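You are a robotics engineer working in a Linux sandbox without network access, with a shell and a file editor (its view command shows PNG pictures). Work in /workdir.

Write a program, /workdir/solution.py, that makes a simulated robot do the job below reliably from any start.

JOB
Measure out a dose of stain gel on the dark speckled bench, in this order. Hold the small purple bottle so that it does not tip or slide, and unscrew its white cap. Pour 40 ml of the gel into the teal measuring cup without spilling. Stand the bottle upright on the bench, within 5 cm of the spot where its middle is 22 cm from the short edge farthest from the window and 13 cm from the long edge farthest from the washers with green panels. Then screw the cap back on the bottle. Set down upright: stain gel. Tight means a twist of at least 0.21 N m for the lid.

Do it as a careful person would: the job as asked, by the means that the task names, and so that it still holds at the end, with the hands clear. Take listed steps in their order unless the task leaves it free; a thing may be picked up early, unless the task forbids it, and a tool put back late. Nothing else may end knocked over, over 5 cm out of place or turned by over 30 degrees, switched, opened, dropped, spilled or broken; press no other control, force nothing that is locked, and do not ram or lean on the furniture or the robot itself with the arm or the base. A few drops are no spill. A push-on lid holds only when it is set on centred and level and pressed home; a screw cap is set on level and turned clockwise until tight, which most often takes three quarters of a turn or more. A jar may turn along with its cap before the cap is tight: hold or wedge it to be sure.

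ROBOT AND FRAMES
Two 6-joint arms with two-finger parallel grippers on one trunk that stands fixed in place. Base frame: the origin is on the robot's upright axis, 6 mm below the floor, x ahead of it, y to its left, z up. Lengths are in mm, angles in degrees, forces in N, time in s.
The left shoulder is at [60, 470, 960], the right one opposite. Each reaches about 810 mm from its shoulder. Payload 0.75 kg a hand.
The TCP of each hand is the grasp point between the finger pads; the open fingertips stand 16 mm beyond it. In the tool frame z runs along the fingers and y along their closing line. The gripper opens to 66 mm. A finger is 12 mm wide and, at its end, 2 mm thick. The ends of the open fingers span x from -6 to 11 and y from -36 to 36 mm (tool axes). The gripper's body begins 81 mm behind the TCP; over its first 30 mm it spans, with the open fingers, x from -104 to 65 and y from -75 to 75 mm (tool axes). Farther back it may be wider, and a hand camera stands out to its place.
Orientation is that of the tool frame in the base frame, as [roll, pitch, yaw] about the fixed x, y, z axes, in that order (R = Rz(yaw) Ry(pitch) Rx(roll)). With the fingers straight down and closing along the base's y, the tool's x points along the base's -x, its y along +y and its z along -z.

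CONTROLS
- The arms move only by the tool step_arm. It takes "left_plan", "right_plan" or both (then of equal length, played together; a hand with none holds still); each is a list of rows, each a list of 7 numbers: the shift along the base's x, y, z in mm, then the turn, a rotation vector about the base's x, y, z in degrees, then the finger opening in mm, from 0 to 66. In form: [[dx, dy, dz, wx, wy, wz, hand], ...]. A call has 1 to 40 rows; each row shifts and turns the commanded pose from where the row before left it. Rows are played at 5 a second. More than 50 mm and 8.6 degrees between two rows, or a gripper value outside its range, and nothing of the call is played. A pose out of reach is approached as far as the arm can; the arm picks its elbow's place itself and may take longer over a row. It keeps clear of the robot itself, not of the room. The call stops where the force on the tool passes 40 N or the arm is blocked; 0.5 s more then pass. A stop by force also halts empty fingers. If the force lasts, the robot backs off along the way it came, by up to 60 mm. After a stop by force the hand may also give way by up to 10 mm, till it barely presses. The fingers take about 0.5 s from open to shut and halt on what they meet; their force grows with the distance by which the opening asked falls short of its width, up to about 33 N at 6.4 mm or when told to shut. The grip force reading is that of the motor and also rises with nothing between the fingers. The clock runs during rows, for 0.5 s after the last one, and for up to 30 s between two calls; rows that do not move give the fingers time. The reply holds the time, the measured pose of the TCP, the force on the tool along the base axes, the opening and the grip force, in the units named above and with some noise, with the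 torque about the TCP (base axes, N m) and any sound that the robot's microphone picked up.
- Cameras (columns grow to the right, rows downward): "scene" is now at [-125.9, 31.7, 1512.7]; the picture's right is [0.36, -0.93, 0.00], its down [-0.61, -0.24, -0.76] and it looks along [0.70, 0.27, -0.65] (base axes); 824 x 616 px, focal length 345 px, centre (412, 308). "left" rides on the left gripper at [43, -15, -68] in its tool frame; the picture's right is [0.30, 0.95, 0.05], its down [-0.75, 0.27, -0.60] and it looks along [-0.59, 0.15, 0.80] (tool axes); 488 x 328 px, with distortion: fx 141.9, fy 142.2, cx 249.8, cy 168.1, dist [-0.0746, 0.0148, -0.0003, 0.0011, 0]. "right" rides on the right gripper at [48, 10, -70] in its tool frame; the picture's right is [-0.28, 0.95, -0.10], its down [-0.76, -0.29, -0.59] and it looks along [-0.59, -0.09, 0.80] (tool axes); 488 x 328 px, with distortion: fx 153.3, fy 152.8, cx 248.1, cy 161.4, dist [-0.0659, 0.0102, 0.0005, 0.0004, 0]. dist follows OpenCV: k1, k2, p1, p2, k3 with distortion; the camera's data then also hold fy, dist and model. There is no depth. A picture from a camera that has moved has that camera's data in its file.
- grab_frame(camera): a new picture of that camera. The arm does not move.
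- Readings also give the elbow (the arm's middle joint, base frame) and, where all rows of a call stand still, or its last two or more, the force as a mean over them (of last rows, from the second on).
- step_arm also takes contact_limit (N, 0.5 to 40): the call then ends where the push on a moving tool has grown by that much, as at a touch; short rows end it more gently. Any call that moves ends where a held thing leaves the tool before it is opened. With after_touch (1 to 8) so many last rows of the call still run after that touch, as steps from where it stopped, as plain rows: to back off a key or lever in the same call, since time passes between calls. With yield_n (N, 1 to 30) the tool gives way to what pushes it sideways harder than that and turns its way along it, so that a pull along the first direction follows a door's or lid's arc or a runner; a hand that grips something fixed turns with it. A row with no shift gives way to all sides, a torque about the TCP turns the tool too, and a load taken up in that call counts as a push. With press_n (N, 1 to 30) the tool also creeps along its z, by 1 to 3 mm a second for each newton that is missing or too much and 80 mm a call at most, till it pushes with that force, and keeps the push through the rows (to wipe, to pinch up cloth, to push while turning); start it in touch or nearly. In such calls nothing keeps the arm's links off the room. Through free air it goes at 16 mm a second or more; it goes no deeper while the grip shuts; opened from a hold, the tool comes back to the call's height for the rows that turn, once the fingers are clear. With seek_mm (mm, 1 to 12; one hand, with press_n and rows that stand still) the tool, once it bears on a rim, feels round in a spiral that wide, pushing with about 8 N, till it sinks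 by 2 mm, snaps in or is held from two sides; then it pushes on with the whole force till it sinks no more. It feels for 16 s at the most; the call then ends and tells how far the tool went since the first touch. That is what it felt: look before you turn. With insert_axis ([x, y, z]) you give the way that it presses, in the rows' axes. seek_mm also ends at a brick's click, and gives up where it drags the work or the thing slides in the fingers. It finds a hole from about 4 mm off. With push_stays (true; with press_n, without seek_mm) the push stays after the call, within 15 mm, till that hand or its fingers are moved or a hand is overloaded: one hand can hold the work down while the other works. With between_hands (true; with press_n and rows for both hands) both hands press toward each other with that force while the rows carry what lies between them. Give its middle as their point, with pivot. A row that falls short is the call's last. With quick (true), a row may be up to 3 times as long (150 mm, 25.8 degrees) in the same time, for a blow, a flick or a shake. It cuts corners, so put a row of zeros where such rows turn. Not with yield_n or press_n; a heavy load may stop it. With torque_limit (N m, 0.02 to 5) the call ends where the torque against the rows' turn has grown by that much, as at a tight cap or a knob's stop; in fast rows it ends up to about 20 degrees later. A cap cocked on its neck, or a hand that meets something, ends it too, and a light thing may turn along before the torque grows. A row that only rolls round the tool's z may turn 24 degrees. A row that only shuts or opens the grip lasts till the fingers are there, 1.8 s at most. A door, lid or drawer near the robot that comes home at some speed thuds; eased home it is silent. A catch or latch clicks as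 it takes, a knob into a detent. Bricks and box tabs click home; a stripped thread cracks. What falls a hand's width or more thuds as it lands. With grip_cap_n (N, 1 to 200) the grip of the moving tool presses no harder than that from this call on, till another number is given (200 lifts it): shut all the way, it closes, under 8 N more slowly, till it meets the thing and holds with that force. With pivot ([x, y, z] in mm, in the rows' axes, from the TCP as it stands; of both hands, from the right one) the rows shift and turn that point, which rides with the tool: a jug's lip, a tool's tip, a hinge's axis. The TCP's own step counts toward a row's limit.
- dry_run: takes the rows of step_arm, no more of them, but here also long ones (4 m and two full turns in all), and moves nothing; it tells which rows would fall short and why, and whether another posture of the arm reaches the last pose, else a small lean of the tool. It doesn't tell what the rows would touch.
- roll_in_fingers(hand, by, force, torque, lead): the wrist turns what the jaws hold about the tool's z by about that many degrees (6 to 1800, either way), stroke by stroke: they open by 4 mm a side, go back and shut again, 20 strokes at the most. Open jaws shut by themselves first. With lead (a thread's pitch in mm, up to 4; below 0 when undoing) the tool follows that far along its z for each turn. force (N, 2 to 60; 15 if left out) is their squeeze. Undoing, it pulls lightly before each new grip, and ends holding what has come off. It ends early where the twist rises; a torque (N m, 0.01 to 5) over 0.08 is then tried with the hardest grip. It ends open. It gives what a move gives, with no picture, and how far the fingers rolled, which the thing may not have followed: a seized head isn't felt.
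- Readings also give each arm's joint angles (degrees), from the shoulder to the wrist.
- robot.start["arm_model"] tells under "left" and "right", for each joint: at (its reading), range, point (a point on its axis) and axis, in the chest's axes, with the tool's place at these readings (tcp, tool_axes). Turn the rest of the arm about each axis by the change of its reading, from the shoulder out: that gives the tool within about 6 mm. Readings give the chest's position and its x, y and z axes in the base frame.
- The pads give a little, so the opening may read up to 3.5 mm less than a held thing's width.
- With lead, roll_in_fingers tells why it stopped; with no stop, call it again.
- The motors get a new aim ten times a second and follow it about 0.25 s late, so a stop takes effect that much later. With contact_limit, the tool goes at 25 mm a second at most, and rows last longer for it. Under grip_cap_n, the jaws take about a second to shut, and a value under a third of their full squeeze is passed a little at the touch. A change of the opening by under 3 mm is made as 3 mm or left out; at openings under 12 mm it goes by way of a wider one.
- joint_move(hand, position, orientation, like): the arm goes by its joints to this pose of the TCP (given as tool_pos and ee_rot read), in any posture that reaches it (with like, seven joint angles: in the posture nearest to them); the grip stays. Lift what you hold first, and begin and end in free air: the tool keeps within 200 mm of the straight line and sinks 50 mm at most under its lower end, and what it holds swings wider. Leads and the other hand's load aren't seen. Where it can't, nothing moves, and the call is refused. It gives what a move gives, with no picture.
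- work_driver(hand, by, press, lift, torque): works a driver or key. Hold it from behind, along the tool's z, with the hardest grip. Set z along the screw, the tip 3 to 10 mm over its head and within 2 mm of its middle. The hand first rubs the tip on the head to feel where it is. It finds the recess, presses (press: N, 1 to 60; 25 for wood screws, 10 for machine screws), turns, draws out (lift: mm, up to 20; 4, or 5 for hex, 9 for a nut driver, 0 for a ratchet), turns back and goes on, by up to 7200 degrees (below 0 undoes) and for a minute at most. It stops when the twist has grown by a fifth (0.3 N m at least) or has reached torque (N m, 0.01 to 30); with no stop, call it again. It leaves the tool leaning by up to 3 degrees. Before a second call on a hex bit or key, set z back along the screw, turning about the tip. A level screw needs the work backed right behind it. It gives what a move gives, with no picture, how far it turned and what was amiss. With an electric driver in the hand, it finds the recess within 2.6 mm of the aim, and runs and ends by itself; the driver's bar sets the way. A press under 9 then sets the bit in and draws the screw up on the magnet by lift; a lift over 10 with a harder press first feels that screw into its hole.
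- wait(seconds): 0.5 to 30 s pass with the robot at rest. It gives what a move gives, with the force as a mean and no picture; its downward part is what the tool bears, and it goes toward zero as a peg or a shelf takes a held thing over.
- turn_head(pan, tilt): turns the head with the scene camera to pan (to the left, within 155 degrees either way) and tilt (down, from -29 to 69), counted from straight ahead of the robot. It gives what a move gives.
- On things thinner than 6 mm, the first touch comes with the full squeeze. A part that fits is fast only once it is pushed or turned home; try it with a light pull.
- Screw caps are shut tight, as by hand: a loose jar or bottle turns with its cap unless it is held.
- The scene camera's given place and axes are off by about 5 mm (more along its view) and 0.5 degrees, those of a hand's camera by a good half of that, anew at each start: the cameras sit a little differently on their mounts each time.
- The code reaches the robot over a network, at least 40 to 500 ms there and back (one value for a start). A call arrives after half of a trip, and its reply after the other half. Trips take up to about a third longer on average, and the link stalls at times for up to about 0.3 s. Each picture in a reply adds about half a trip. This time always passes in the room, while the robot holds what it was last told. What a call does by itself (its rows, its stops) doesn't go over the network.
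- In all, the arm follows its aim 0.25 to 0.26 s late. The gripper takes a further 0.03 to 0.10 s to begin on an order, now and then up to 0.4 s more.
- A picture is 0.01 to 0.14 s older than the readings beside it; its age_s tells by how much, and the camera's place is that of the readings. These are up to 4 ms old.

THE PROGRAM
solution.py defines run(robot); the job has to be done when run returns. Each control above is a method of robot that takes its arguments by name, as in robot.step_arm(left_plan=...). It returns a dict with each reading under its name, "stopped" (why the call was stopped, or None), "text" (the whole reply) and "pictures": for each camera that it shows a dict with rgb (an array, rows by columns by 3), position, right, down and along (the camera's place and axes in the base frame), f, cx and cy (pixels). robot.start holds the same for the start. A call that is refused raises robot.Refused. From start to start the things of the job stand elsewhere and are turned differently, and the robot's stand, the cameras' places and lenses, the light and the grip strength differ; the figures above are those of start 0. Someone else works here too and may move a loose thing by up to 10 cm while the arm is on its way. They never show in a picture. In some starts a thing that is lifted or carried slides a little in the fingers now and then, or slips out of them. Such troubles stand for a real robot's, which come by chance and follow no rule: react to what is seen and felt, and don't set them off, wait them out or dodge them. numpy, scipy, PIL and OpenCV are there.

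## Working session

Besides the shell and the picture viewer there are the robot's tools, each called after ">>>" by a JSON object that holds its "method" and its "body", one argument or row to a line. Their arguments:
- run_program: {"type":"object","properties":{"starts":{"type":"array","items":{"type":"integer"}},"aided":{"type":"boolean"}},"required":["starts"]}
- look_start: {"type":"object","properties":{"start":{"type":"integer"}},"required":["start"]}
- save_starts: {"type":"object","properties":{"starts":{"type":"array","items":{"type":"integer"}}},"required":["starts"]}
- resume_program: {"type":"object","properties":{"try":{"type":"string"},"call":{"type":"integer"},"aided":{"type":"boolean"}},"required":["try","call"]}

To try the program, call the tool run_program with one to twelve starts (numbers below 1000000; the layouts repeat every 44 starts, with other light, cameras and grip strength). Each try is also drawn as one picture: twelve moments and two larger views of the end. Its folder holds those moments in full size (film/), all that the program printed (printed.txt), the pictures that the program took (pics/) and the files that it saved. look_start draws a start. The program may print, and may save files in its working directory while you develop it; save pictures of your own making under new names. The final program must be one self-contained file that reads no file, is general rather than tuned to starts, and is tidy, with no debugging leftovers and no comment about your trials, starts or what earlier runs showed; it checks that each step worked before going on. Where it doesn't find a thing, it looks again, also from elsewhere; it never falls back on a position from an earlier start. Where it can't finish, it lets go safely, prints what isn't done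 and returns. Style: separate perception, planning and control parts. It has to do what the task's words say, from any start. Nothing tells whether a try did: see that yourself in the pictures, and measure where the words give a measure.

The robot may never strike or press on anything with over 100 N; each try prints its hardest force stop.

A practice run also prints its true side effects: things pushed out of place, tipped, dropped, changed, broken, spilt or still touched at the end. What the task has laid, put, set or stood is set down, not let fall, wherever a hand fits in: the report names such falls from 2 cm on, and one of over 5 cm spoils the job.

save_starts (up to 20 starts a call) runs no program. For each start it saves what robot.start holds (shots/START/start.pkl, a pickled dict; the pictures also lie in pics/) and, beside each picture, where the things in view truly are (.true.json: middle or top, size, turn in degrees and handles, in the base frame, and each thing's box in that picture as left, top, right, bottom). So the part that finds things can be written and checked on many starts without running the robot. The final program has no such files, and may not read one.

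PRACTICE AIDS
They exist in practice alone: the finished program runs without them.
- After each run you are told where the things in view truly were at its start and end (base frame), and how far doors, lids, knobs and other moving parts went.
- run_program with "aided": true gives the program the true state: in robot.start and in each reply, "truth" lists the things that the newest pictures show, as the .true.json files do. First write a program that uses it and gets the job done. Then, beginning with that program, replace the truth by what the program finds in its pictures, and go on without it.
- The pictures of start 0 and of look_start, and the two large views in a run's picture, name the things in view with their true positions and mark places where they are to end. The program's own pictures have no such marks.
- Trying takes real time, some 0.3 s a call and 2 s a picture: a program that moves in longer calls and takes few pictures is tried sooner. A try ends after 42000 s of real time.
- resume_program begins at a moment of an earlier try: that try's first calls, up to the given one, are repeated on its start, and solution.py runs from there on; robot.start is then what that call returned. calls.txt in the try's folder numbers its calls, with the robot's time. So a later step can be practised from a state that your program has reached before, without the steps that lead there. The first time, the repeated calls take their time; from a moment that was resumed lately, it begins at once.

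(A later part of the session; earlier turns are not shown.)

View /tmp/m8.png

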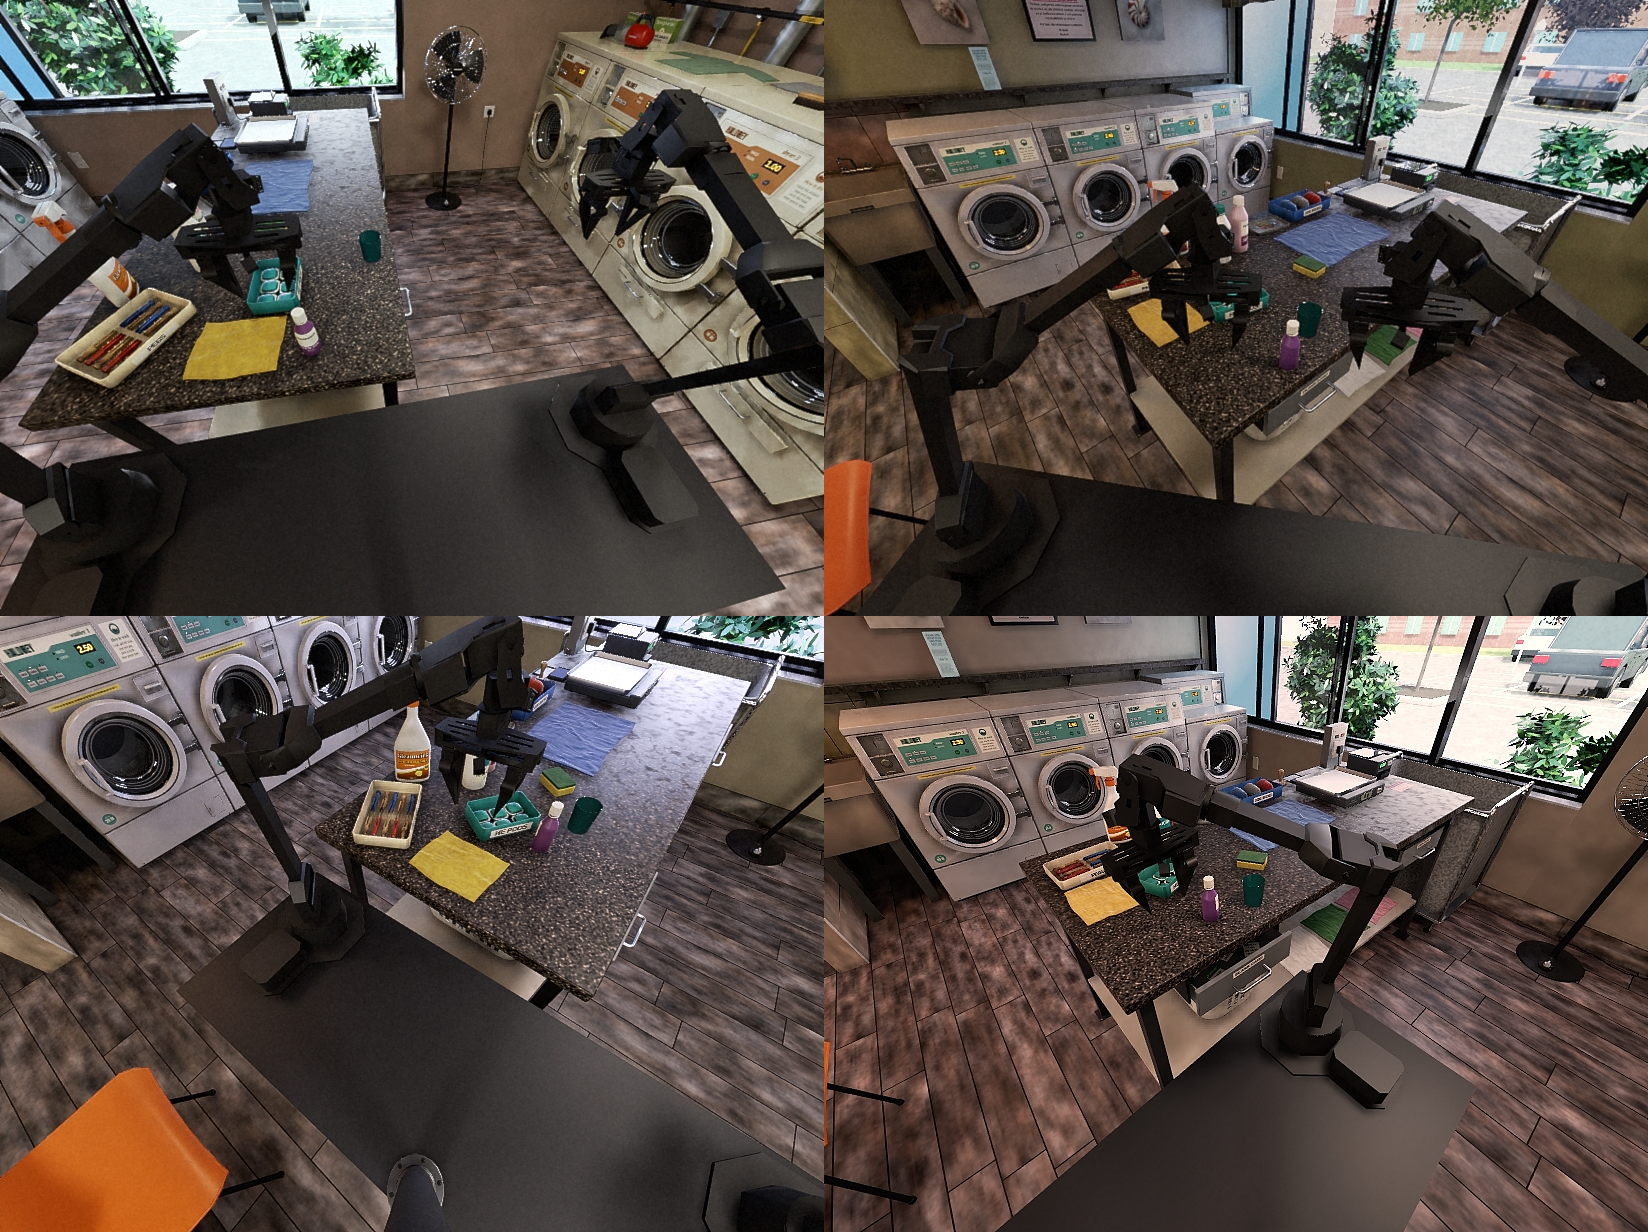

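View /tmp/m12.png

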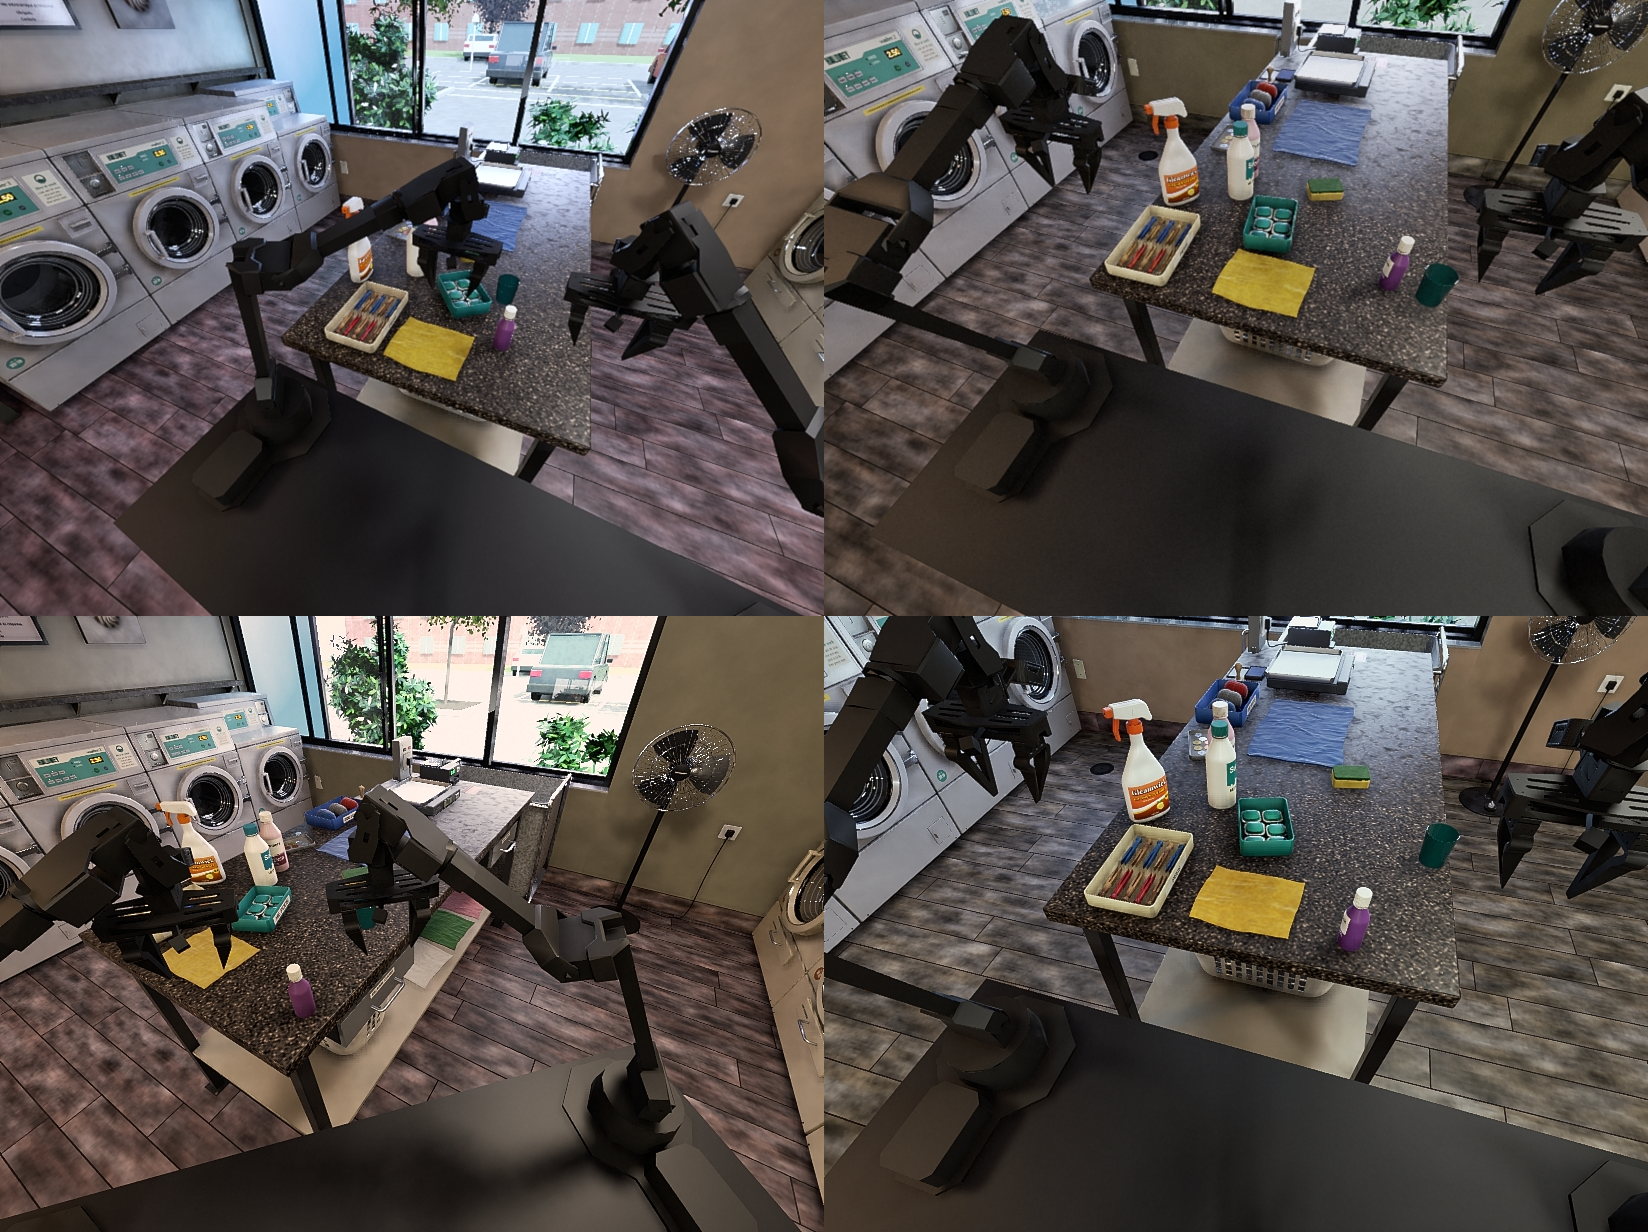

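>>> {"method": "save_starts", "body": {
  "starts": [20,21,22,23,24,25,26,27,28,29,30,31,32,33,34,35,36,37,38,39]
}}

```text
shots/20: start.pkl, pics/000_scene.true.json, pics/000_right.true.json, pics/000_left.true.json
shots/21: start.pkl, pics/000_scene.true.json, pics/000_right.true.json, pics/000_left.true.json
shots/22: start.pkl, pics/000_scene.true.json, pics/000_right.true.json, pics/000_left.true.json
shots/23: start.pkl, pics/000_scene.true.json, pics/000_right.true.json, pics/000_left.true.json
shots/24: start.pkl, pics/000_scene.true.json, pics/000_right.true.json, pics/000_left.true.json
shots/25: start.pkl, pics/000_scene.true.json, pics/000_right.true.json, pics/000_left.true.json
shots/26: start.pkl, pics/000_scene.true.json, pics/000_right.true.json, pics/000_left.true.json
shots/27: start.pkl, pics/000_scene.true.json, pics/000_right.true.json, pics/000_left.true.json
shots/28: start.pkl, pics/000_scene.true.json, pics/000_right.true.json, pics/000_left.true.json
shots/29: start.pkl, pics/000_scene.true.json, pics/000_right.true.json, pics/000_left.true.json
shots/30: start.pkl, pics/000_scene.true.json, pics/000_right.true.json, pics/000_left.true.json
shots/31: start.pkl, pics/000_scene.true.json, pics/000_right.true.json, pics/000_left.true.json
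shots/32: start.pkl, pics/000_scene.true.json, pics/000_right.true.json, pics/000_left.true.json
shots/33: start.pkl, pics/000_scene.true.json, pics/000_right.true.json, pics/000_left.true.json
shots/34: start.pkl, pics/000_scene.true.json, pics/000_right.true.json, pics/000_left.true.json
shots/35: start.pkl, pics/000_scene.true.json, pics/000_right.true.json, pics/000_left.true.json
shots/36: start.pkl, pics/000_scene.true.json, pics/000_right.true.json, pics/000_left.true.json
shots/37: start.pkl, pics/000_scene.true.json, pics/000_right.true.json, pics/000_left.true.json
shots/38: start.pkl, pics/000_scene.true.json, pics/000_right.true.json, pics/000_left.true.json
shots/39: start.pkl, pics/000_scene.true.json, pics/000_right.true.json, pics/000_left.true.json
```

>>> {"method": "save_starts", "body": {
  "starts": [40,41,42,43]
}}

```text
shots/40: start.pkl, pics/000_scene.true.json, pics/000_right.true.json, pics/000_left.true.json
shots/41: start.pkl, pics/000_scene.true.json, pics/000_right.true.json, pics/000_left.true.json
shots/42: start.pkl, pics/000_scene.true.json, pics/000_right.true.json, pics/000_left.true.json
shots/43: start.pkl, pics/000_scene.true.json, pics/000_right.true.json, pics/000_left.true.json
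```

```bash
cd /workdir; mkdir -p dev; cat > dev/layouts.py <<'E'
import pickle,json,numpy as np,os
def load(s):
    T={}
    for c in ['scene','left','right']:
        for t in json.load(open(f'/workdir/shots/{s}/pics/000_{c}.true.json'))['things']:
            T[t['name']]=t
    return T
def goal(be):
    a=np.radians(be['yaw']);u=np.array([np.cos(a),np.sin(a)]);v=np.array([-u[1],u[0]])
    c=np.array(be['top'][:2])-870*u-370*v
    return c,u,v,c+220*u+130*v
if __name__=='__main__':
  for s in range(44):
    T=load(s)
    b=T.get('stain gel bottle');c=T.get('measuring cup');l=T.get('lid');be=T.get('folding bench top')
    B=np.array(b['centre'][:2]) if b else np.zeros(2);C=np.array(c['centre'][:2]) if c else np.zeros(2)
    L=np.array([60,470]);R=np.array([60,-470]);n=lambda p:(int(np.linalg.norm(p-L)),int(np.linalg.norm(p-R)))
    o=f"{s} z{b and b['foot_top_z'][0]} B{B}{n(B)} C{C}{n(C)}"
    if be:
        k,u,v,g=goal(be);f=lambda p:np.round([(p-k)@u,(p-k)@v])
        o+=f" yaw{be['yaw']} G{g.round()}{n(g)} bench: B{f(B)} C{f(C)}"
        if 'pod tub' in T: o+=f" tub{f(np.array(T['pod tub']['centre'][:2]))}"
    print(o)
E
python3 dev/layouts.py; python3 -c "
import sys;sys.path.insert(0,'dev')
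from layouts import *
S={}
for s in range(44):
    for k,t in load(s).items(): S[k]=t.get('size')
print(S)"
```

```text
0 z886.0 B[497. -44.](674, 610) C[635. -12.](750, 735) yaw-4.0 G[548. -80.](735, 624) bench: B[167. 162.] C[302. 204.]
1 z875.0 B[453.  -7.](618, 607) C[675. -76.](822, 730) yaw-39.0 G[603. -36.](742, 694) bench: B[85. 59.] C[301. 145.]
2 z887.0 B[568. 116.](619, 775) C[626. -49.](767, 705) yaw-41.0 G[529.  19.](650, 677) bench: B[186. 229.] C[338. 142.]
3 z882.0 B[ 399. -110.](671, 494) C[618. -65.](773, 689) yaw3.0 G[535. -50.](704, 634) bench: B[81. 77.] C[302. 110.]
4 z889.0 B[388. 132.](470, 685) C[694. 114.](727, 861) yaw1.0 G[497. 109.](567, 725) bench: B[111. 155.] C[417. 132.] tub[305. 403.]
5 z879.0 B[ 487. -112.](721, 557) C[ 605. -133.](812, 640) yaw-7.0 G[533. -97.](738, 602) bench: B[177. 110.] C[296. 103.]
6 z871.0 B[459.  78.](559, 677) C[666.  71.](725, 812) yaw-1.0 G[484.  80.](575, 694) bench: B[195. 127.] C[402. 124.] tub[315. 307.]
7 z879.0 B[360. 116.](464, 658) C[675.  74.](731, 821) yaw0.0 G[513.  84.](595, 715) bench: B[ 67. 162.] C[382. 120.] tub[332. 329.]
8 z882.0 B[331. 131.](434, 659) C[640. -42.](773, 720) yaw-2.0 G[481.  56.](590, 673) bench: B[ 67. 200.] C[382.  38.] tub[277. 299.]
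9 z883.0 B[495. -21.](655, 625) C[626. -67.](780, 694) yaw-42.0 G[556.  71.](637, 733) bench: B[236.  21.] C[364.  74.]
10 z882.0 B[557. 148.](592, 793) C[690.  96.](732, 846) yaw-2.0 G[493.  41.](609, 669) bench: B[280. 239.] C[415. 192.] tub[304. 372.]
11 z879.0 B[ 456. -539.](1083, 401) C[ 425. -678.](1204, 420)
12 z876.0 B[476.  77.](572, 687) C[671. 118.](705, 847) yaw4.0 G[518.  12.](647, 665) bench: B[182. 198.] C[380. 225.] tub[329. 349.]
13 z871.0 B[ 523. -114.](745, 584) C[ 510. -202.](808, 523) yaw-1.0 G[559. -86.](746, 629) bench: B[185. 101.] C[173.  13.]
14 z879.0 B[415.  77.](529, 652) C[ 686. -102.](847, 726) yaw-45.0 G[575.  56.](660, 735) bench: B[92. 32.] C[410.  97.]
15 z879.0 B[416. -34.](617, 562) C[ 704. -182.](916, 705) yaw1.0 G[593. -62.](753, 671) bench: B[ 43. 161.] C[329.   8.]
16 z878.0 B[574.  41.](669, 724) C[667.  78.](722, 817) yaw6.0 G[571. -11.](701, 686) bench: B[229. 181.] C[325. 208.]
17 z884.0 B[508. -61.](694, 606) C[651.  36.](733, 778) yaw4.0 G[599.  -8.](720, 710) bench: B[125.  83.] C[275. 170.]
18 z871.0 B[553.   6.](677, 685) C[654.  53.](725, 791) yaw2.0 G[538.  -9.](676, 664) bench: B[236. 144.] C[338. 187.]
19 z887.0 B[425.  42.](562, 628) C[603. -21.](732, 704) yaw2.0 G[546. -46.](708, 645) bench: B[102. 222.] C[278. 153.]
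20 z873.0 B[347. -55.](598, 504) C[ 520. -134.](759, 569) yaw4.0 G[537. -14.](679, 660) bench: B[ 27. 102.] C[194.  11.]
21 z889.0 B[ 491. -178.](778, 520) C[604. -70.](766, 675) yaw1.0 G[554. -92.](748, 622) bench: B[155.  45.] C[270. 151.]
22 z884.0 B[564. -50.](724, 656) C[671.  82.](723, 823) yaw7.0 G[545. -30.](696, 654) bench: B[236. 108.] C[359. 226.]
23 z881.0 B[ 463. -158.](746, 509) C[ 596. -488.](1097, 536) yaw-42.0 G[ 493. -278.](864, 473) bench: B[117. 199.] C[437.  43.]
24 z890.0 B[481. -59.](676, 588) C[610.  97.](664, 789) yaw3.0 G[523.  11.](652, 668) bench: B[174.  62.] C[311. 211.]
25 z871.0 B[406.  66.](531, 637) C[581. -13.](710, 693) yaw-4.0 G[516.  -0.](654, 654) bench: B[106. 188.] C[286. 122.] tub[298. 334.]
26 z870.0 B[412.  75.](529, 648) C[ 641. -136.](839, 670) yaw-4.0 G[516. -32.](678, 632) bench: B[109. 230.] C[352.  35.]
27 z874.0 B[502. 112.](568, 730) C[ 685. -150.](880, 702) yaw-39.0 G[549. -20.](692, 664) bench: B[100. 203.] C[407. 115.]
28 z877.0 B[446.  -4.](611, 605) C[ 657. -136.](850, 684) yaw-6.0 G[ 553. -125.](772, 602) bench: B[100. 239.] C[324. 130.]
29 z885.0 B[ 556. -204.](836, 562) C[ 748. -216.](971, 733) yaw-5.0 G[561. -80.](743, 634) bench: B[226.   7.] C[419.  11.]
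30 z876.0 B[ 447. -158.](737, 497) C[ 732. -192.](943, 727) yaw-4.0 G[ 570. -120.](779, 618) bench: B[100.  84.] C[387.  70.]
31 z883.0 B[418. -59.](638, 545) C[622. -46.](762, 704) yaw5.0 G[515.  24.](637, 672) bench: B[116.  56.] C[320.  51.]
32 z888.0 B[440.  77.](546, 666) C[579.  47.](669, 732) yaw-1.0 G[476.  12.](618, 636) bench: B[183. 194.] C[322. 166.] tub[318. 333.]
33 z886.0 B[ 535. -135.](769, 581) C[ 520. -234.](840, 517) yaw-3.0 G[ 495. -125.](736, 555) bench: B[260. 122.] C[250.  22.]
34 z870.0 B[568. 114.](620, 774) C[620.   8.](725, 736) yaw-1.0 G[496.  85.](581, 706) bench: B[292. 160.] C[345.  55.] tub[307. 363.]
35 z877.0 B[467. -25.](640, 603) C[642. 133.](672, 838) yaw6.0 G[533. 110.](593, 748) bench: B[141.   2.] C[331. 141.]
36 z873.0 B[455.  82.](553, 678) C[624.  44.](706, 763) yaw3.0 G[584.   5.](700, 707) bench: B[ 95. 213.] C[262. 167.]
37 z874.0 B[504.  47.](613, 681) C[ 720. -165.](915, 727) yaw-47.0 G[618.  41.](704, 756) bench: B[138.  51.] C[440.  64.]
38 z886.0 B[404.  36.](553, 611) C[589.  31.](687, 728) yaw-7.0 G[486.   9.](627, 640) bench: B[136. 147.] C[320. 164.] tub[297. 318.]
39 z878.0 B[ 490. -487.](1049, 430) C[ 403. -690.](1209, 407)
40 z873.0 B[449.  22.](593, 627) C[622. 133.](655, 824) yaw4.0 G[500.  83.](586, 707) bench: B[165.  72.] C[345. 171.] tub[295. 406.]
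41 z878.0 B[ 437. -447.](991, 377) C[ 336. -649.](1152, 328) yaw-93.0 G[ 429. -445.](987, 370) bench: B[221. 138.] C[428.  47.]
42 z879.0 B[ 496. -226.](821, 499) C[618. -79.](782, 681) yaw-5.0 G[ 574. -157.](810, 601) bench: B[149.  55.] C[257. 212.]
43 z876.0 B[426.  12.](586, 605) C[663.  60.](729, 802) yaw6.0 G[595.  21.](697, 726) bench: B[ 51. 138.] C[292. 161.]
{'stain gel bottle': [44.0, 44.0, 128.0], 'measuring cup': [66.0, 64.0, 75.0], 'folding bench top': [1740.0, 740.0], 'lid': [25.0, 25.0, 22.0], 'yellow cleaning cloth': None, 'dolly peg': [93.0, 14.0, 14.0], 'detergent pod': [43.0, 43.0, 19.0], 'peg tray': [240.0, 150.0, 35.0], 'spray bottle trigger': None, 'pod tub': [170.0, 118.0, 45.0]}
```

```bash
cd /workdir; cat > dev/base0.py <<'E'
import numpy as np, cv2, pickle, time
from scipy.spatial.transform import Rotation as Rot

SH = {'left': np.array([60., 470., 960.]), 'right': np.array([60., -470., 960.])}
SGN = {'left': -1., 'right': 1.}
L1, L2, L3, BEND = 305.8, 300., 199.7, 11.23
def rx(a): return Rot.from_euler('x', a, degrees=True).as_matrix()
def ry(a): return Rot.from_euler('y', a, degrees=True).as_matrix()
def rz(a): return Rot.from_euler('z', a, degrees=True).as_matrix()
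def rv(v): return Rot.from_rotvec(v, degrees=True).as_matrix()
def logr(R): return Rot.from_matrix(R).as_rotvec(degrees=True)
def tool_R(yaw, pitch, roll=0.):
    return rz(yaw) @ ry(90 + pitch) @ rz(roll)
def fk(h, q):
    s = SGN[h]
    R = rz(s*q[0])
    e = SH[h] + R @ ry(q[1]+BEND) @ [0, 0, L1]
    R = R @ ry(q[1]+q[3])
    w = e + R @ [0, 0, L2]
    R = R @ rz(s*q[4]) @ ry(q[5]) @ rz(s*q[6])
    return w + R @ [0, 0, L3], R
def ik(h, p, R, flip=None):
    s = SGN[h]
    w = p - L3*R[:, 2] - SH[h]
    d = np.linalg.norm(w)
    if d > L1+L2-1: return None
    a = np.degrees(np.arctan2(w[1], w[0]))
    el = np.degrees(np.arctan2(np.hypot(w[0], w[1]), w[2]))
    b1 = np.degrees(np.arccos((L1**2+d*d-L2**2)/(2*L1*d))); b2 = np.degrees(np.arccos((L2**2+d*d-L1**2)/(2*L2*d)))
    q2 = el-b1-BEND; q3 = el+b2-q2
    W = (rz(a) @ ry(q2+q3)).T @ R
    q4 = np.degrees(np.arctan2(W[1, 2], W[0, 2])); q5 = np.degrees(np.arccos(np.clip(W[2, 2], -1, 1))); q6 = np.degrees(np.arctan2(W[2, 1], -W[2, 0]))
    if (abs(q4) > 90) if flip is None else flip:
        q4, q5, q6 = (q4+360) % 360-180, -q5, (q6+360) % 360-180
    return np.array([s*a, q2, 0, q3, s*q4, q5, s*q6])
def pose(r, h):
    return np.array(r[h+'_tool_pos'], float), Rot.from_euler('xyz', r[h+'_ee_rot'], degrees=True).as_matrix()
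def thing(r, name):
    t = r.get('truth')
    if isinstance(t, dict): t = t.get('things', t)
    for x in t or []:
        if x['name'] == name: return x
def show(tag, r, hs=('left', 'right')):
    for h in hs:
        print(f"{tag} t={r['t']} {h[0]} p={r[h+'_tool_pos']} F={r[h+'_ft_force']} M={r[h+'_moment']} w={r[h+'_grip_width']} g={r[h+'_grasp_force']} q={r[h+'_joint angles']} stop={r['stopped']}")
E
cat > dev/e1.py <<'E'

def run(robot):
    r = robot.start
    print([k for k in r], type(r['truth']))
    print([m for m in dir(robot) if not m.startswith('_')])
    B = np.array(thing(r, 'stain gel bottle')['centre']); C = np.array(thing(r, 'measuring cup')['centre'])
    z0 = B[2]-64
    r = robot.step_arm(left_plan=[[0, 0, 0, 0, 0, 0, 66]])
    print(r['text'], list(r['pictures']))
    for i in range(3):
        r = robot.step_arm(left_plan=[[0, 0, 0, 0, 0, 0, 66]]); show('zero', r, ['left'])
    for i in range(6):
        r = robot.step_arm(left_plan=[[1, 0, 0, 0, 0, 0, 66]]); show('x+1', r, ['left'])
    for i in range(6):
        r = robot.step_arm(left_plan=[[0, 0, 2, 0, 0, 0, 66]]); show('z+2', r, ['left'])
    r = robot.turn_head(pan=0, tilt=42); print(r['text'], list(r['pictures']))
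    log = []
    for h, pitch, hz in (('left', 25, 90), ('right', 45, 160)):
        d = B-SH[h]; yaw = np.degrees(np.arctan2(d[1], d[0]))
        R = tool_R(yaw, pitch); p = np.array([B[0], B[1], z0+hz])-80*R[:, 2]
        q = ik(h, p, R); print('want', p, q, Rot.from_matrix(R).as_euler('xyz', degrees=True))
        r = robot.joint_move(hand=h, position=p.tolist(), orientation=Rot.from_matrix(R).as_euler('xyz', degrees=True).tolist(), like=q.tolist())
        print(r['text'])
        print('fk', fk(h, r[h+'_joint angles'])[0], logr(pose(r, h)[1] @ R.T))
        for i in range(2):
            r = robot.step_arm(**{h+'_plan': [[0, 0, 0, 0, 0, 0, 66]]}); show('zero', r, [h])
        for i in range(4):
            r = robot.step_arm(**{h+'_plan': [[0, 0, -8, 0, 0, 0, 66]]}); show('z-8', r, [h])
        for i in range(8):
            r = robot.step_arm(**{h+'_plan': [[0, 0, 2, 0, 0, 0, 66]]}); show('z+2', r, [h])
        for i in range(6):
            r = robot.step_arm(**{h+'_plan': [[*(2*R[:, 1]), 0, 0, 0, 66]]}); show('side+2', r, [h])
        for i in range(6):
            r = robot.step_arm(**{h+'_plan': [[*(-2*R[:, 1]), 0, 0, 0, 66]]}); show('side-2', r, [h])
    for c in ('scene', 'left', 'right'):
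        r = robot.grab_frame(camera=c); log.append(r); print(r['text'][:200], list(r))
    pickle.dump(log, open('log.pkl', 'wb'))
E
cat dev/base0.py dev/e1.py > solution.py; python3 -c "
from solution import *
d=pickle.load(open('shots/0/start.pkl','rb'))
for h in SH:
    q=d['arm_model'][h]['at'];p,R=fk(h,q);print(p,pose(d,h)[0],logr(R@pose(d,h)[1].T),ik(h,p,R),q)
"
```

```text
[ 275.64791093   91.32609501 1166.27693978] [ 275.8   91.1 1166.3] [-0.00742239  0.02125037 -0.02904723] [ 60.29  26.74   0.    29.92   0.13 124.2   60.23] [60.29, 26.74, 0.0, 29.92, 0.13, 124.2, 60.23]
[ 300.10292482 -188.27984235 1166.96699321] [ 300.1 -188.3 1166.8] [0.04226142 0.0018593  0.02506886] [4.9550e+01 7.1200e+00 0.0000e+00 6.0050e+01 2.0000e-02 1.1358e+02
 4.9430e+01] [49.55, 7.12, 0.0, 60.05, 0.02, 113.58, 49.43]
```

>>> {"method": "run_program", "body": {
  "starts": [0],
  "aided": true
}}

```text
start 0: the program ran to its end; ended at 72 s after 74 calls; force stops 0; side effects: none; picture: runs/004_start0/film.png
truly, at the start (base frame, mm): stain gel bottle middle [497.0, -44.0, 950.0], turned 31.0 degrees; measuring cup middle [635.0, -12.0, 923.0], turned -123.0 degrees; folding bench top top [1213.0, 114.0, 886.0], turned -4.0 degrees; lid middle [497.0, -44.0, 1006.0], turned 31.0 degrees; yellow cleaning cloth middle [442.0, 165.0, 887.0], its own corners [[515.0, 57.0, 888.0], [534.0, 253.0, 887.0], [376.0, 270.0, 887.0], [357.0, 74.0, 887.0]], 100% lying open; dolly peg middle [421.0, 321.0, 897.0], turned -9.0 degrees; dolly peg middle [425.0, 347.0, 897.0], turned -9.0 degrees; dolly peg middle [429.0, 373.0, 897.0], turned -9.0 degrees; detergent pod middle [598.0, 166.0, 899.0], turned -30.0 degrees; dolly peg middle [524.0, 305.0, 897.0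], turned 171.0 degrees; dolly peg middle [433.0, 398.0, 897.0], turned -9.0 degrees; peg tray middle [481.0, 365.0, 903.0], turned -9.0 degrees; dolly peg middle [528.0, 331.0, 897.0], turned 171.0 degrees
truly, at the end (base frame, mm): stain gel bottle middle [497.0, -44.0, 950.0], turned 31.0 degrees; measuring cup middle [635.0, -12.0, 923.0], turned -123.0 degrees; folding bench top top [1213.0, 114.0, 886.0], turned -4.0 degrees; lid middle [497.0, -44.0, 1006.0], turned 31.0 degrees; yellow cleaning cloth middle [442.0, 165.0, 887.0], its own corners [[515.0, 57.0, 888.0], [534.0, 253.0, 887.0], [376.0, 270.0, 887.0], [357.0, 74.0, 887.0]], 100% lying open; detergent pod middle [598.0, 166.0, 899.0], turned -30.0 degrees; detergent pod middle [639.0, 139.0, 899.0], turned -27.0 degrees; pod tub middle [658.0, 161.0, 908.0], turned -31.0 degrees; detergent pod middle [629.0, 208.0, 899.0], turned -34.0 degrees; detergent pod middle [673.0, 178.0, 899.0], turned -33.0 degrees; detergent pod middle [719.0, 157.0, 899.0], turned -27.0 degrees; dolly peg middle [421.0, 321.0, 897.0], turned -9.0 degrees; dolly peg middle [425.0, 347.0, 897.0], turned -9.0 degrees; dolly peg middle [532.0, 356.0, 897.0], turned 171.0 degrees; peg tray middle [481.0, 365.0, 903.0], turned -9.0 degrees; dolly peg middle [429.0, 373.0, 897.0], turned -9.0 degrees
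.24, -0.04] w=65.9 g=0.0 q=[44.3, 11.0, 0.0, 84.8, 0.1, 40.7, -0.2] stop=None
z+2 t=57.7 r p=[455.4, -84.2, 1072.1] F=[-11.9, -11.8, -7.2] M=[0.27, -0.28, 0.02] w=65.9 g=0.2 q=[44.3, 11.0, 0.0, 84.1, 0.1, 41.2, -0.2] stop=None
z+2 t=58.6 r p=[455.3, -84.3, 1073.1] F=[-10.2, -10.2, -7.4] M=[0.25, -0.26, 0.01] w=65.9 g=0.1 q=[44.3, 11.0, 0.0, 83.8, 0.1, 41.6, -0.2] stop=None
z+2 t=59.5 r p=[455.3, -84.3, 1073.4] F=[-8.1, -7.8, -6.9] M=[0.24, -0.26, 0.0] w=65.9 g=0.0 q=[44.3, 11.0, 0.0, 83.8, 0.1, 41.7, -0.2] stop=None
side+2 t=60.4 r p=[455.3, -84.2, 1074.4] F=[-8.9, -11.5, -6.9] M=[0.34, -0.18, 0.02] w=65.9 g=0.1 q=[44.3, 11.0, 0.0, 83.6, 0.0, 41.9, 0.0] stop=None
side+2 t=61.3 r p=[453.5, -82.4, 1074.6] F=[-8.0, -8.2, -5.5] M=[0.13, 0.03, 0.02] w=65.9 g=0.0 q=[44.7, 11.0, 0.0, 83.6, -0.4, 41.9, 0.5] stop=None
side+2 t=62.3 r p=[452.4, -81.3, 1074.4] F=[-8.7, -9.0, -6.5] M=[0.14, -0.02, 0.05] w=65.9 g=0.1 q=[44.9, 11.0, 0.0, 83.6, -0.6, 41.9, 0.8] stop=None
side+2 t=63.2 r p=[451.1, -79.8, 1074.5] F=[-8.7, -9.0, -6.0] M=[0.17, -0.05, -0.02] w=65.9 g=0.0 q=[45.1, 11.0, 0.0, 83.6, -0.8, 41.9, 1.2] stop=None
side+2 t=64.1 r p=[449.2, -77.7, 1075.3] F=[-9.7, -11.3, -6.8] M=[0.22, -0.08, 0.04] w=65.9 g=0.0 q=[45.5, 11.0, 0.0, 83.5, -1.2, 41.9, 1.7] stop=None
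side+2 t=65.0 r p=[448.1, -76.6, 1075.4] F=[-10.3, -11.4, -7.7] M=[0.35, -0.16, 0.0] w=65.9 g=0.1 q=[45.7, 11.0, 0.0, 83.4, -1.4, 41.9, 2.1] stop=None
side-2 t=66.0 r p=[447.9, -76.4, 1075.4] F=[-12.1, -9.4, -8.1] M=[0.19, -0.31, -0.03] w=65.9 g=0.1 q=[45.8, 11.0, 0.0, 83.4, -1.4, 41.9, 2.0] stop=None
side-2 t=66.9 r p=[449.1, -77.9, 1075.3] F=[-4.8, -3.2, -2.7] M=[-0.08, -0.01, -0.03] w=65.9 g=0.1 q=[45.5, 11.0, 0.0, 83.4, -1.1, 41.9, 1.6] stop=None
side-2 t=67.9 r p=[450.5, -78.7, 1075.3] F=[-7.7, -7.0, -3.3] M=[-0.14, -0.04, -0.06] w=65.9 g=0.1 q=[45.3, 11.0, 0.0, 83.5, -0.9, 41.9, 1.2] stop=None
side-2 t=68.8 r p=[451.6, -79.9, 1075.2] F=[-8.7, -7.5, -4.1] M=[-0.05, -0.07, 0.0] w=65.9 g=0.1 q=[45.0, 11.0, 0.0, 83.5, -0.7, 41.9, 0.9] stop=None
side-2 t=69.8 r p=[453.6, -82.1, 1075.4] F=[-4.9, -3.4, -2.0] M=[-0.14, 0.0, -0.01] w=65.9 g=0.0 q=[44.7, 11.0, 0.0, 83.5, -0.3, 41.9, 0.4] stop=None
side-2 t=70.7 r p=[455.1, -83.4, 1075.4] F=[-7.3, -7.1, -4.3] M=[-0.11, -0.07, -0.04] w=65.9 g=0.0 q=[44.4, 11.0, 0.0, 83.5, 0.0, 41.9, -0.1] stop=None
taken ['stopped', 'text', 'taken', 'truth', 'pictures']
taken ['stopped', 'text', 'taken', 'truth', 'pictures']
taken ['stopped', 'text', 'taken', 'truth', 'pictures']
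```

```bash
cd /workdir; ls runs/004_start0 runs/004_start0/*/; head -c 9000 runs/004_start0/printed.txt | grep -v "^right_\|^chest" | cut -c1-220; head -5 runs/004_start0/calls.txt
```

```text
runs/004_start0:
calls.txt
film
film.png
log.pkl
pics
printed.txt
solution.py

runs/004_start0/film/:
00_0s.png
01_6s.png
02_16s.png
03_22s.png
04_27s.png
05_33s.png
06_44s.png
07_49s.png
08_55s.png
09_60s.png
10_71s.png
11_72s.png

runs/004_start0/pics/:
000_left.json
000_left.png
000_right.json
000_right.png
000_scene.json
000_scene.png
084_scene.json
084_scene.png
085_left.json
085_left.png
086_right.json
086_right.png
['stopped', 'text', 't', 'left_tool_pos', 'left_ee_rot', 'left_ft_force', 'left_moment', 'left_grip_width', 'left_grasp_force', 'left_joint angles', 'left_elbow', 'right_tool_pos', 'right_ee_rot', 'right_ft_force', 'righ
['Refused', 'start']
t: 0.9
left_tool_pos: [274.6, 92.9, 1169.8]
left_ee_rot: [179.5, -0.4, 179.9]
left_ft_force: [2.2, -4.3, 7.3]
left_mean force: [-5.24, 7.83, -6.27]
left_moment: [0.37, 0.06, 0.08]
left_grip_width: 65.9
left_grasp_force: 0.0
left_joint angles: [60.3, 26.7, 0.0, 29.1, 0.1, 124.8, 60.2]
left_elbow: [153.2, 307.0, 1200.9]
left joints allow a turn about the tool's z of: [230.0, -110.0]
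head pan, tilt: [21.3, 40.8] []
zero t=1.8 l p=[274.6, 92.9, 1169.8] F=[1.6, -4.6, 6.3] M=[0.38, 0.07, 0.05] w=65.9 g=0.1 q=[60.3, 26.7, 0.0, 29.1, 0.1, 124.8, 60.2] stop=None
zero t=2.7 l p=[274.6, 92.9, 1169.8] F=[1.7, -4.2, 6.0] M=[0.32, 0.06, 0.09] w=65.9 g=0.1 q=[60.3, 26.7, 0.0, 29.1, 0.1, 124.8, 60.2] stop=None
zero t=3.7 l p=[274.6, 92.9, 1169.8] F=[2.4, -4.3, 8.1] M=[0.35, 0.1, 0.07] w=65.9 g=0.0 q=[60.3, 26.7, 0.0, 29.1, 0.1, 124.8, 60.2] stop=None
x+1 t=4.6 l p=[274.6, 92.9, 1169.8] F=[1.8, -4.9, 7.1] M=[0.34, 0.09, 0.07] w=65.9 g=0.0 q=[60.3, 26.7, 0.0, 29.1, 0.1, 124.8, 60.2] stop=None
x+1 t=5.5 l p=[275.4, 93.1, 1169.6] F=[-12.8, 19.4, -17.4] M=[-0.15, -0.21, 0.08] w=65.9 g=0.0 q=[60.2, 26.7, 0.0, 29.2, 0.1, 124.8, 60.2] stop=None
x+1 t=6.4 l p=[277.4, 92.6, 1169.5] F=[-13.1, 21.5, -19.2] M=[-0.26, -0.29, 0.08] w=65.9 g=0.1 q=[60.0, 27.2, 0.0, 28.3, 0.1, 125.1, 60.1] stop=None
x+1 t=7.3 l p=[277.8, 93.7, 1170.2] F=[-13.3, 21.6, -18.8] M=[-0.23, -0.26, 0.09] w=65.9 g=0.1 q=[59.9, 27.3, 0.0, 28.0, 0.1, 125.3, 59.9] stop=None
x+1 t=8.2 l p=[279.0, 93.8, 1170.2] F=[-13.6, 21.0, -20.1] M=[-0.3, -0.29, 0.1] w=65.9 g=0.0 q=[59.7, 27.5, 0.0, 27.8, 0.1, 125.4, 59.8] stop=None
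x+1 t=9.1 l p=[280.1, 93.1, 1169.9] F=[-13.6, 19.9, -19.2] M=[-0.3, -0.27, 0.08] w=65.9 g=0.0 q=[59.7, 28.1, 0.0, 26.7, 0.1, 125.9, 59.7] stop=None
z+2 t=10.1 l p=[280.9, 93.1, 1170.6] F=[-10.9, 16.7, -14.6] M=[-0.06, -0.14, 0.07] w=65.9 g=0.1 q=[59.6, 28.5, 0.0, 25.7, 0.2, 126.4, 59.7] stop=None
z+2 t=10.9 l p=[280.8, 93.5, 1171.4] F=[-11.8, 18.5, -19.1] M=[-0.31, -0.28, 0.05] w=65.9 g=0.1 q=[59.6, 28.5, 0.0, 25.5, 0.2, 126.5, 59.7] stop=None
z+2 t=11.9 l p=[280.8, 93.5, 1171.5] F=[-11.8, 19.7, -17.5] M=[-0.27, -0.29, 0.07] w=65.9 g=0.1 q=[59.6, 28.5, 0.0, 25.5, 0.2, 126.5, 59.7] stop=None
z+2 t=13.1 l p=[282.5, 90.6, 1163.7] F=[6.0, -10.5, 6.6] M=[0.04, 0.13, -0.01] w=65.9 g=0.1 q=[59.5, 28.6, 0.0, 27.3, 0.2, 125.4, 59.6] stop=None
z+2 t=14.0 l p=[282.4, 91.1, 1164.6] F=[-6.2, 9.9, -13.1] M=[-0.4, -0.15, -0.07] w=65.9 g=0.0 q=[59.5, 28.6, 0.0, 27.0, 0.2, 125.6, 59.6] stop=None
z+2 t=14.9 l p=[282.4, 91.1, 1164.7] F=[-5.4, 11.1, -13.9] M=[-0.39, -0.11, -0.02] w=65.9 g=0.0 q=[59.5, 28.6, 0.0, 27.0, 0.2, 125.6, 59.6] stop=None
t: 16.3
left_tool_pos: [282.4, 91.1, 1164.7]
left_ee_rot: [179.0, -0.7, -179.9]
left_ft_force: [5.3, -10.1, 6.4]
left_moment: [-0.01, 0.1, -0.07]
left_grip_width: 65.9
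left_grasp_force: 0.1
left_joint angles: [59.5, 28.6, 0.0, 27.0, 0.2, 125.6, 59.6]
left_elbow: [158.9, 301.1, 1195.1]
head pan, tilt: [0.0, 42.1] []
want [ 450.03625669   11.23881937 1009.80946094] [ 4.96289926e+01  1.84651826e+01  0.00000000e+00  9.75183682e+01
 -0.00000000e+00 -9.83550783e-01  1.13686838e-13] [180.          65.         130.37100738]
t: 19.7
left_tool_pos: [449.4, 8.9, 982.6]
left_ee_rot: [-179.9, 62.1, 130.3]
left_ft_force: [11.8, -15.9, -2.2]
left_moment: [0.27, 0.3, 0.05]
left_grip_width: 65.9
left_grasp_force: 0.1
left_joint angles: [49.8, 21.0, 0.0, 97.3, -2.4, -0.4, 2.4]
left_elbow: [165.1, 344.9, 1218.9]
head pan, tilt: [0.0, 42.1]
fk [449.63090116   8.84364248 983.00738908] [ 2.18174216  1.91101676 -0.16053412]
zero t=20.6 l p=[449.7, 9.4, 983.4] F=[12.2, -15.0, -2.1] M=[0.27, 0.31, 0.06] w=65.9 g=0.0 q=[49.8, 20.9, 0.0, 97.4, -3.2, -0.4, 3.0] stop=None
zero t=21.5 l p=[449.7, 9.4, 983.4] F=[12.4, -16.0, -1.7] M=[0.28, 0.29, 0.11] w=65.9 g=0.0 q=[49.8, 20.9, 0.0, 97.4, -3.2, -0.4, 3.0] stop=None
z-8 t=22.5 l p=[449.7, 9.3, 983.6] F=[7.4, -11.4, 1.1] M=[0.28, 0.29, 0.08] w=65.9 g=0.1 q=[49.7, 20.9, 0.0, 97.9, -4.7, -1.6, 4.7] stop=None
z-8 t=23.5 l p=[448.9, 10.8, 981.5] F=[5.8, -6.7, 2.5] M=[0.39, 0.2, -0.01] w=65.9 g=0.1 q=[49.7, 20.9, 0.0, 98.8, -4.7, -3.2, 4.6] stop=None
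z-8 t=24.4 l p=[449.2, 10.2, 982.5] F=[2.4, -3.4, 6.6] M=[0.34, 0.18, 0.0] w=65.9 g=0.1 q=[49.7, 20.9, 0.0, 99.1, -3.1, -4.2, 2.9] stop=None
z-8 t=25.3 l p=[448.9, 10.3, 974.5] F=[2.4, -2.8, 7.5] M=[0.35, 0.17, -0.02] w=65.9 g=0.1 q=[49.7, 21.6, 0.0, 99.7, -2.8, -5.5, 2.7] stop=None
z+2 t=26.2 l p=[448.9, 10.4, 974.3] F=[3.3, -2.7, 5.2] M=[0.19, 0.04, -0.01] w=65.9 g=0.0 q=[49.7, 21.6, 0.0, 99.7, -2.8, -5.5, 2.6] stop=None
z+2 t=27.2 l p=[449.5, 10.5, 974.2] F=[-1.5, 0.8, 1.8] M=[-0.27, -0.3, -0.05] w=65.9 g=0.0 q=[49.6, 21.6, 0.0, 99.7, -3.2, -5.4, 3.1] stop=None
z+2 t=28.2 l p=[449.4, 11.2, 973.4] F=[-2.5, 1.7, 1.2] M=[-0.32, -0.2, -0.02] w=65.9 g=0.1 q=[49.6, 21.6, 0.0, 99.7, -2.9, -5.2, 2.7] stop=None
z+2 t=29.1 l p=[449.0, 11.6, 972.5] F=[-1.5, 0.3, -0.4] M=[-0.32, -0.19, 0.02] w=65.9 g=0.0 q=[49.6, 21.6, 0.0, 99.7, -3.0, -4.9, 2.8] stop=None
z+2 t=30.1 l p=[448.8, 12.2, 971.1] F=[-2.6, 4.4, -2.7] M=[-0.28, -0.22, 0.05] w=65.9 g=0.1 q=[49.6, 21.6, 0.0, 99.7, -2.8, -4.4, 2.6] stop=None
z+2 t=31.0 l p=[448.4, 12.8, 970.2] F=[-2.3, 4.5, -4.0] M=[-0.24, -0.28, -0.05] w=65.9 g=0.1 q=[49.6, 21.6, 0.0, 99.7, -2.6, -4.1, 2.5] stop=None
z+2 t=31.9 l p=[448.2, 13.5, 968.9] F=[-3.0, 3.3, -6.6] M=[-0.31, -0.18, 0.06] w=65.9 g=0.1 q=[49.6, 21.6, 0.0, 99.7, -2.5, -3.7, 2.3] stop=None
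z+2 t=32.9 l p=[448.6, 13.1, 969.5] F=[-5.0, 4.9, -7.7] M=[-0.34, -0.18, 0.06] w=65.9 g=0.1 q=[49.6, 21.6, 0.0, 99.4, -3.1, -3.3, 3.0] stop=None
side+2 t=33.7 l p=[448.7, 13.2, 969.4] F=[-1.8, 2.4, -4.7] M=[-0.14, -0.05, 0.02] w=65.9 g=0.0 q=[49.5, 21.6, 0.0, 99.4, -5.1, -3.3, 5.0] stop=None
side+2 t=34.7 l p=[449.6, 14.2, 969.6] F=[-0.9, 1.4, -5.3] M=[-0.05, 0.01, 0.04] w=65.9 g=0.1 q=[49.3, 21.6, 0.0, 99.4, -7.2, -3.3, 6.9] stop=None
side+2 t=35.6 l p=[451.2, 15.4, 969.4] F=[-1.6, 0.6, -4.3] M=[0.08, 0.15, 0.06] w=65.9 g=0.0 q=[49.1, 21.6, 0.0, 99.4, -9.7, -3.3, 9.3] stop=None
side+2 t=36.5 l p=[452.4, 16.7, 969.2] F=[0.0, 0.7, -3.5] M=[0.2, 0.21, 0.11] w=65.9 g=0.1 q=[48.9, 21.6, 0.0, 99.4, -13.8, -3.3, 13.4] stop=None
side+2 t=37.7 l p=[453.8, 17.8, 969.3] F=[0.6, -0.6, -3.7] M=[0.29, 0.31, 0.11] w=65.9 g=0.1 q=[48.7, 21.6, 0.0, 99.4, -15.0, -3.3, 14.4] stop=None
side+2 t=38.6 l p=[455.9, 19.8, 969.1] F=[-1.4, 2.0, -4.7] M=[0.32, 0.27, 0.14] w=65.9 g=0.1 q=[48.3, 21.6, 0.0, 99.4, -19.0, -3.3, 18.3] stop=None
side-2 t=39.5 l p=[456.0, 19.6, 969.4] F=[-1.2, 5.1, -3.5] M=[0.29, 0.13, 0.03] w=65.9 g=0.2 q=[48.3, 21.6, 0.0, 99.4, -18.9, -3.4, 18.2] stop=None
side-2 t=40.5 l p=[455.2, 19.0, 969.7] F=[-0.7, 3.4, -3.1] M=[0.12, -0.01, -0.02] w=65.9 g=0.1 q=[48.5, 21.6, 0.0, 99.4, -16.6, -3.4, 15.9] stop=None
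side-2 t=41.4 l p=[453.9, 17.7, 969.8] F=[2.0, 1.0, -3.6] M=[0.05, -0.03, -0.07] w=65.9 g=0.2 q=[48.6, 21.6, 0.0, 99.4, -14.5, -3.4, 13.9] stop=None
side-2 t=42.3 l p=[452.7, 16.3, 969.9] F=[0.5, 1.3, -4.9] M=[-0.05, -0.13, -0.04] w=65.9 g=0.1 q=[48.9, 21.6, 0.0, 99.4, -9.8, -3.5, 9.3] stop=None
side-2 t=43.4 l p=[451.1, 15.3, 969.9] F=[0.8, 1.5, -6.9] M=[-0.21, -0.23, -0.05] w=65.9 g=0.1 q=[49.2, 21.6, 0.0, 99.4, -5.5, -3.4, 5.2] stop=None
side-2 t=44.3 l p=[449.5, 13.7, 970.1] F=[0.8, 0.5, -5.3] M=[-0.01, -0.09, -0.02] w=65.9 g=0.0 q=[49.5, 21.6, 0.0, 99.4, -1.5, -3.4, 1.3] stop=None
want [ 456.49344098  -83.48694312 1102.56854249] 
1 0.9 s step_arm
2 1.8 s step_arm
3 2.7 s step_arm
4 3.7 s step_arm
5 4.6 s step_arm
```

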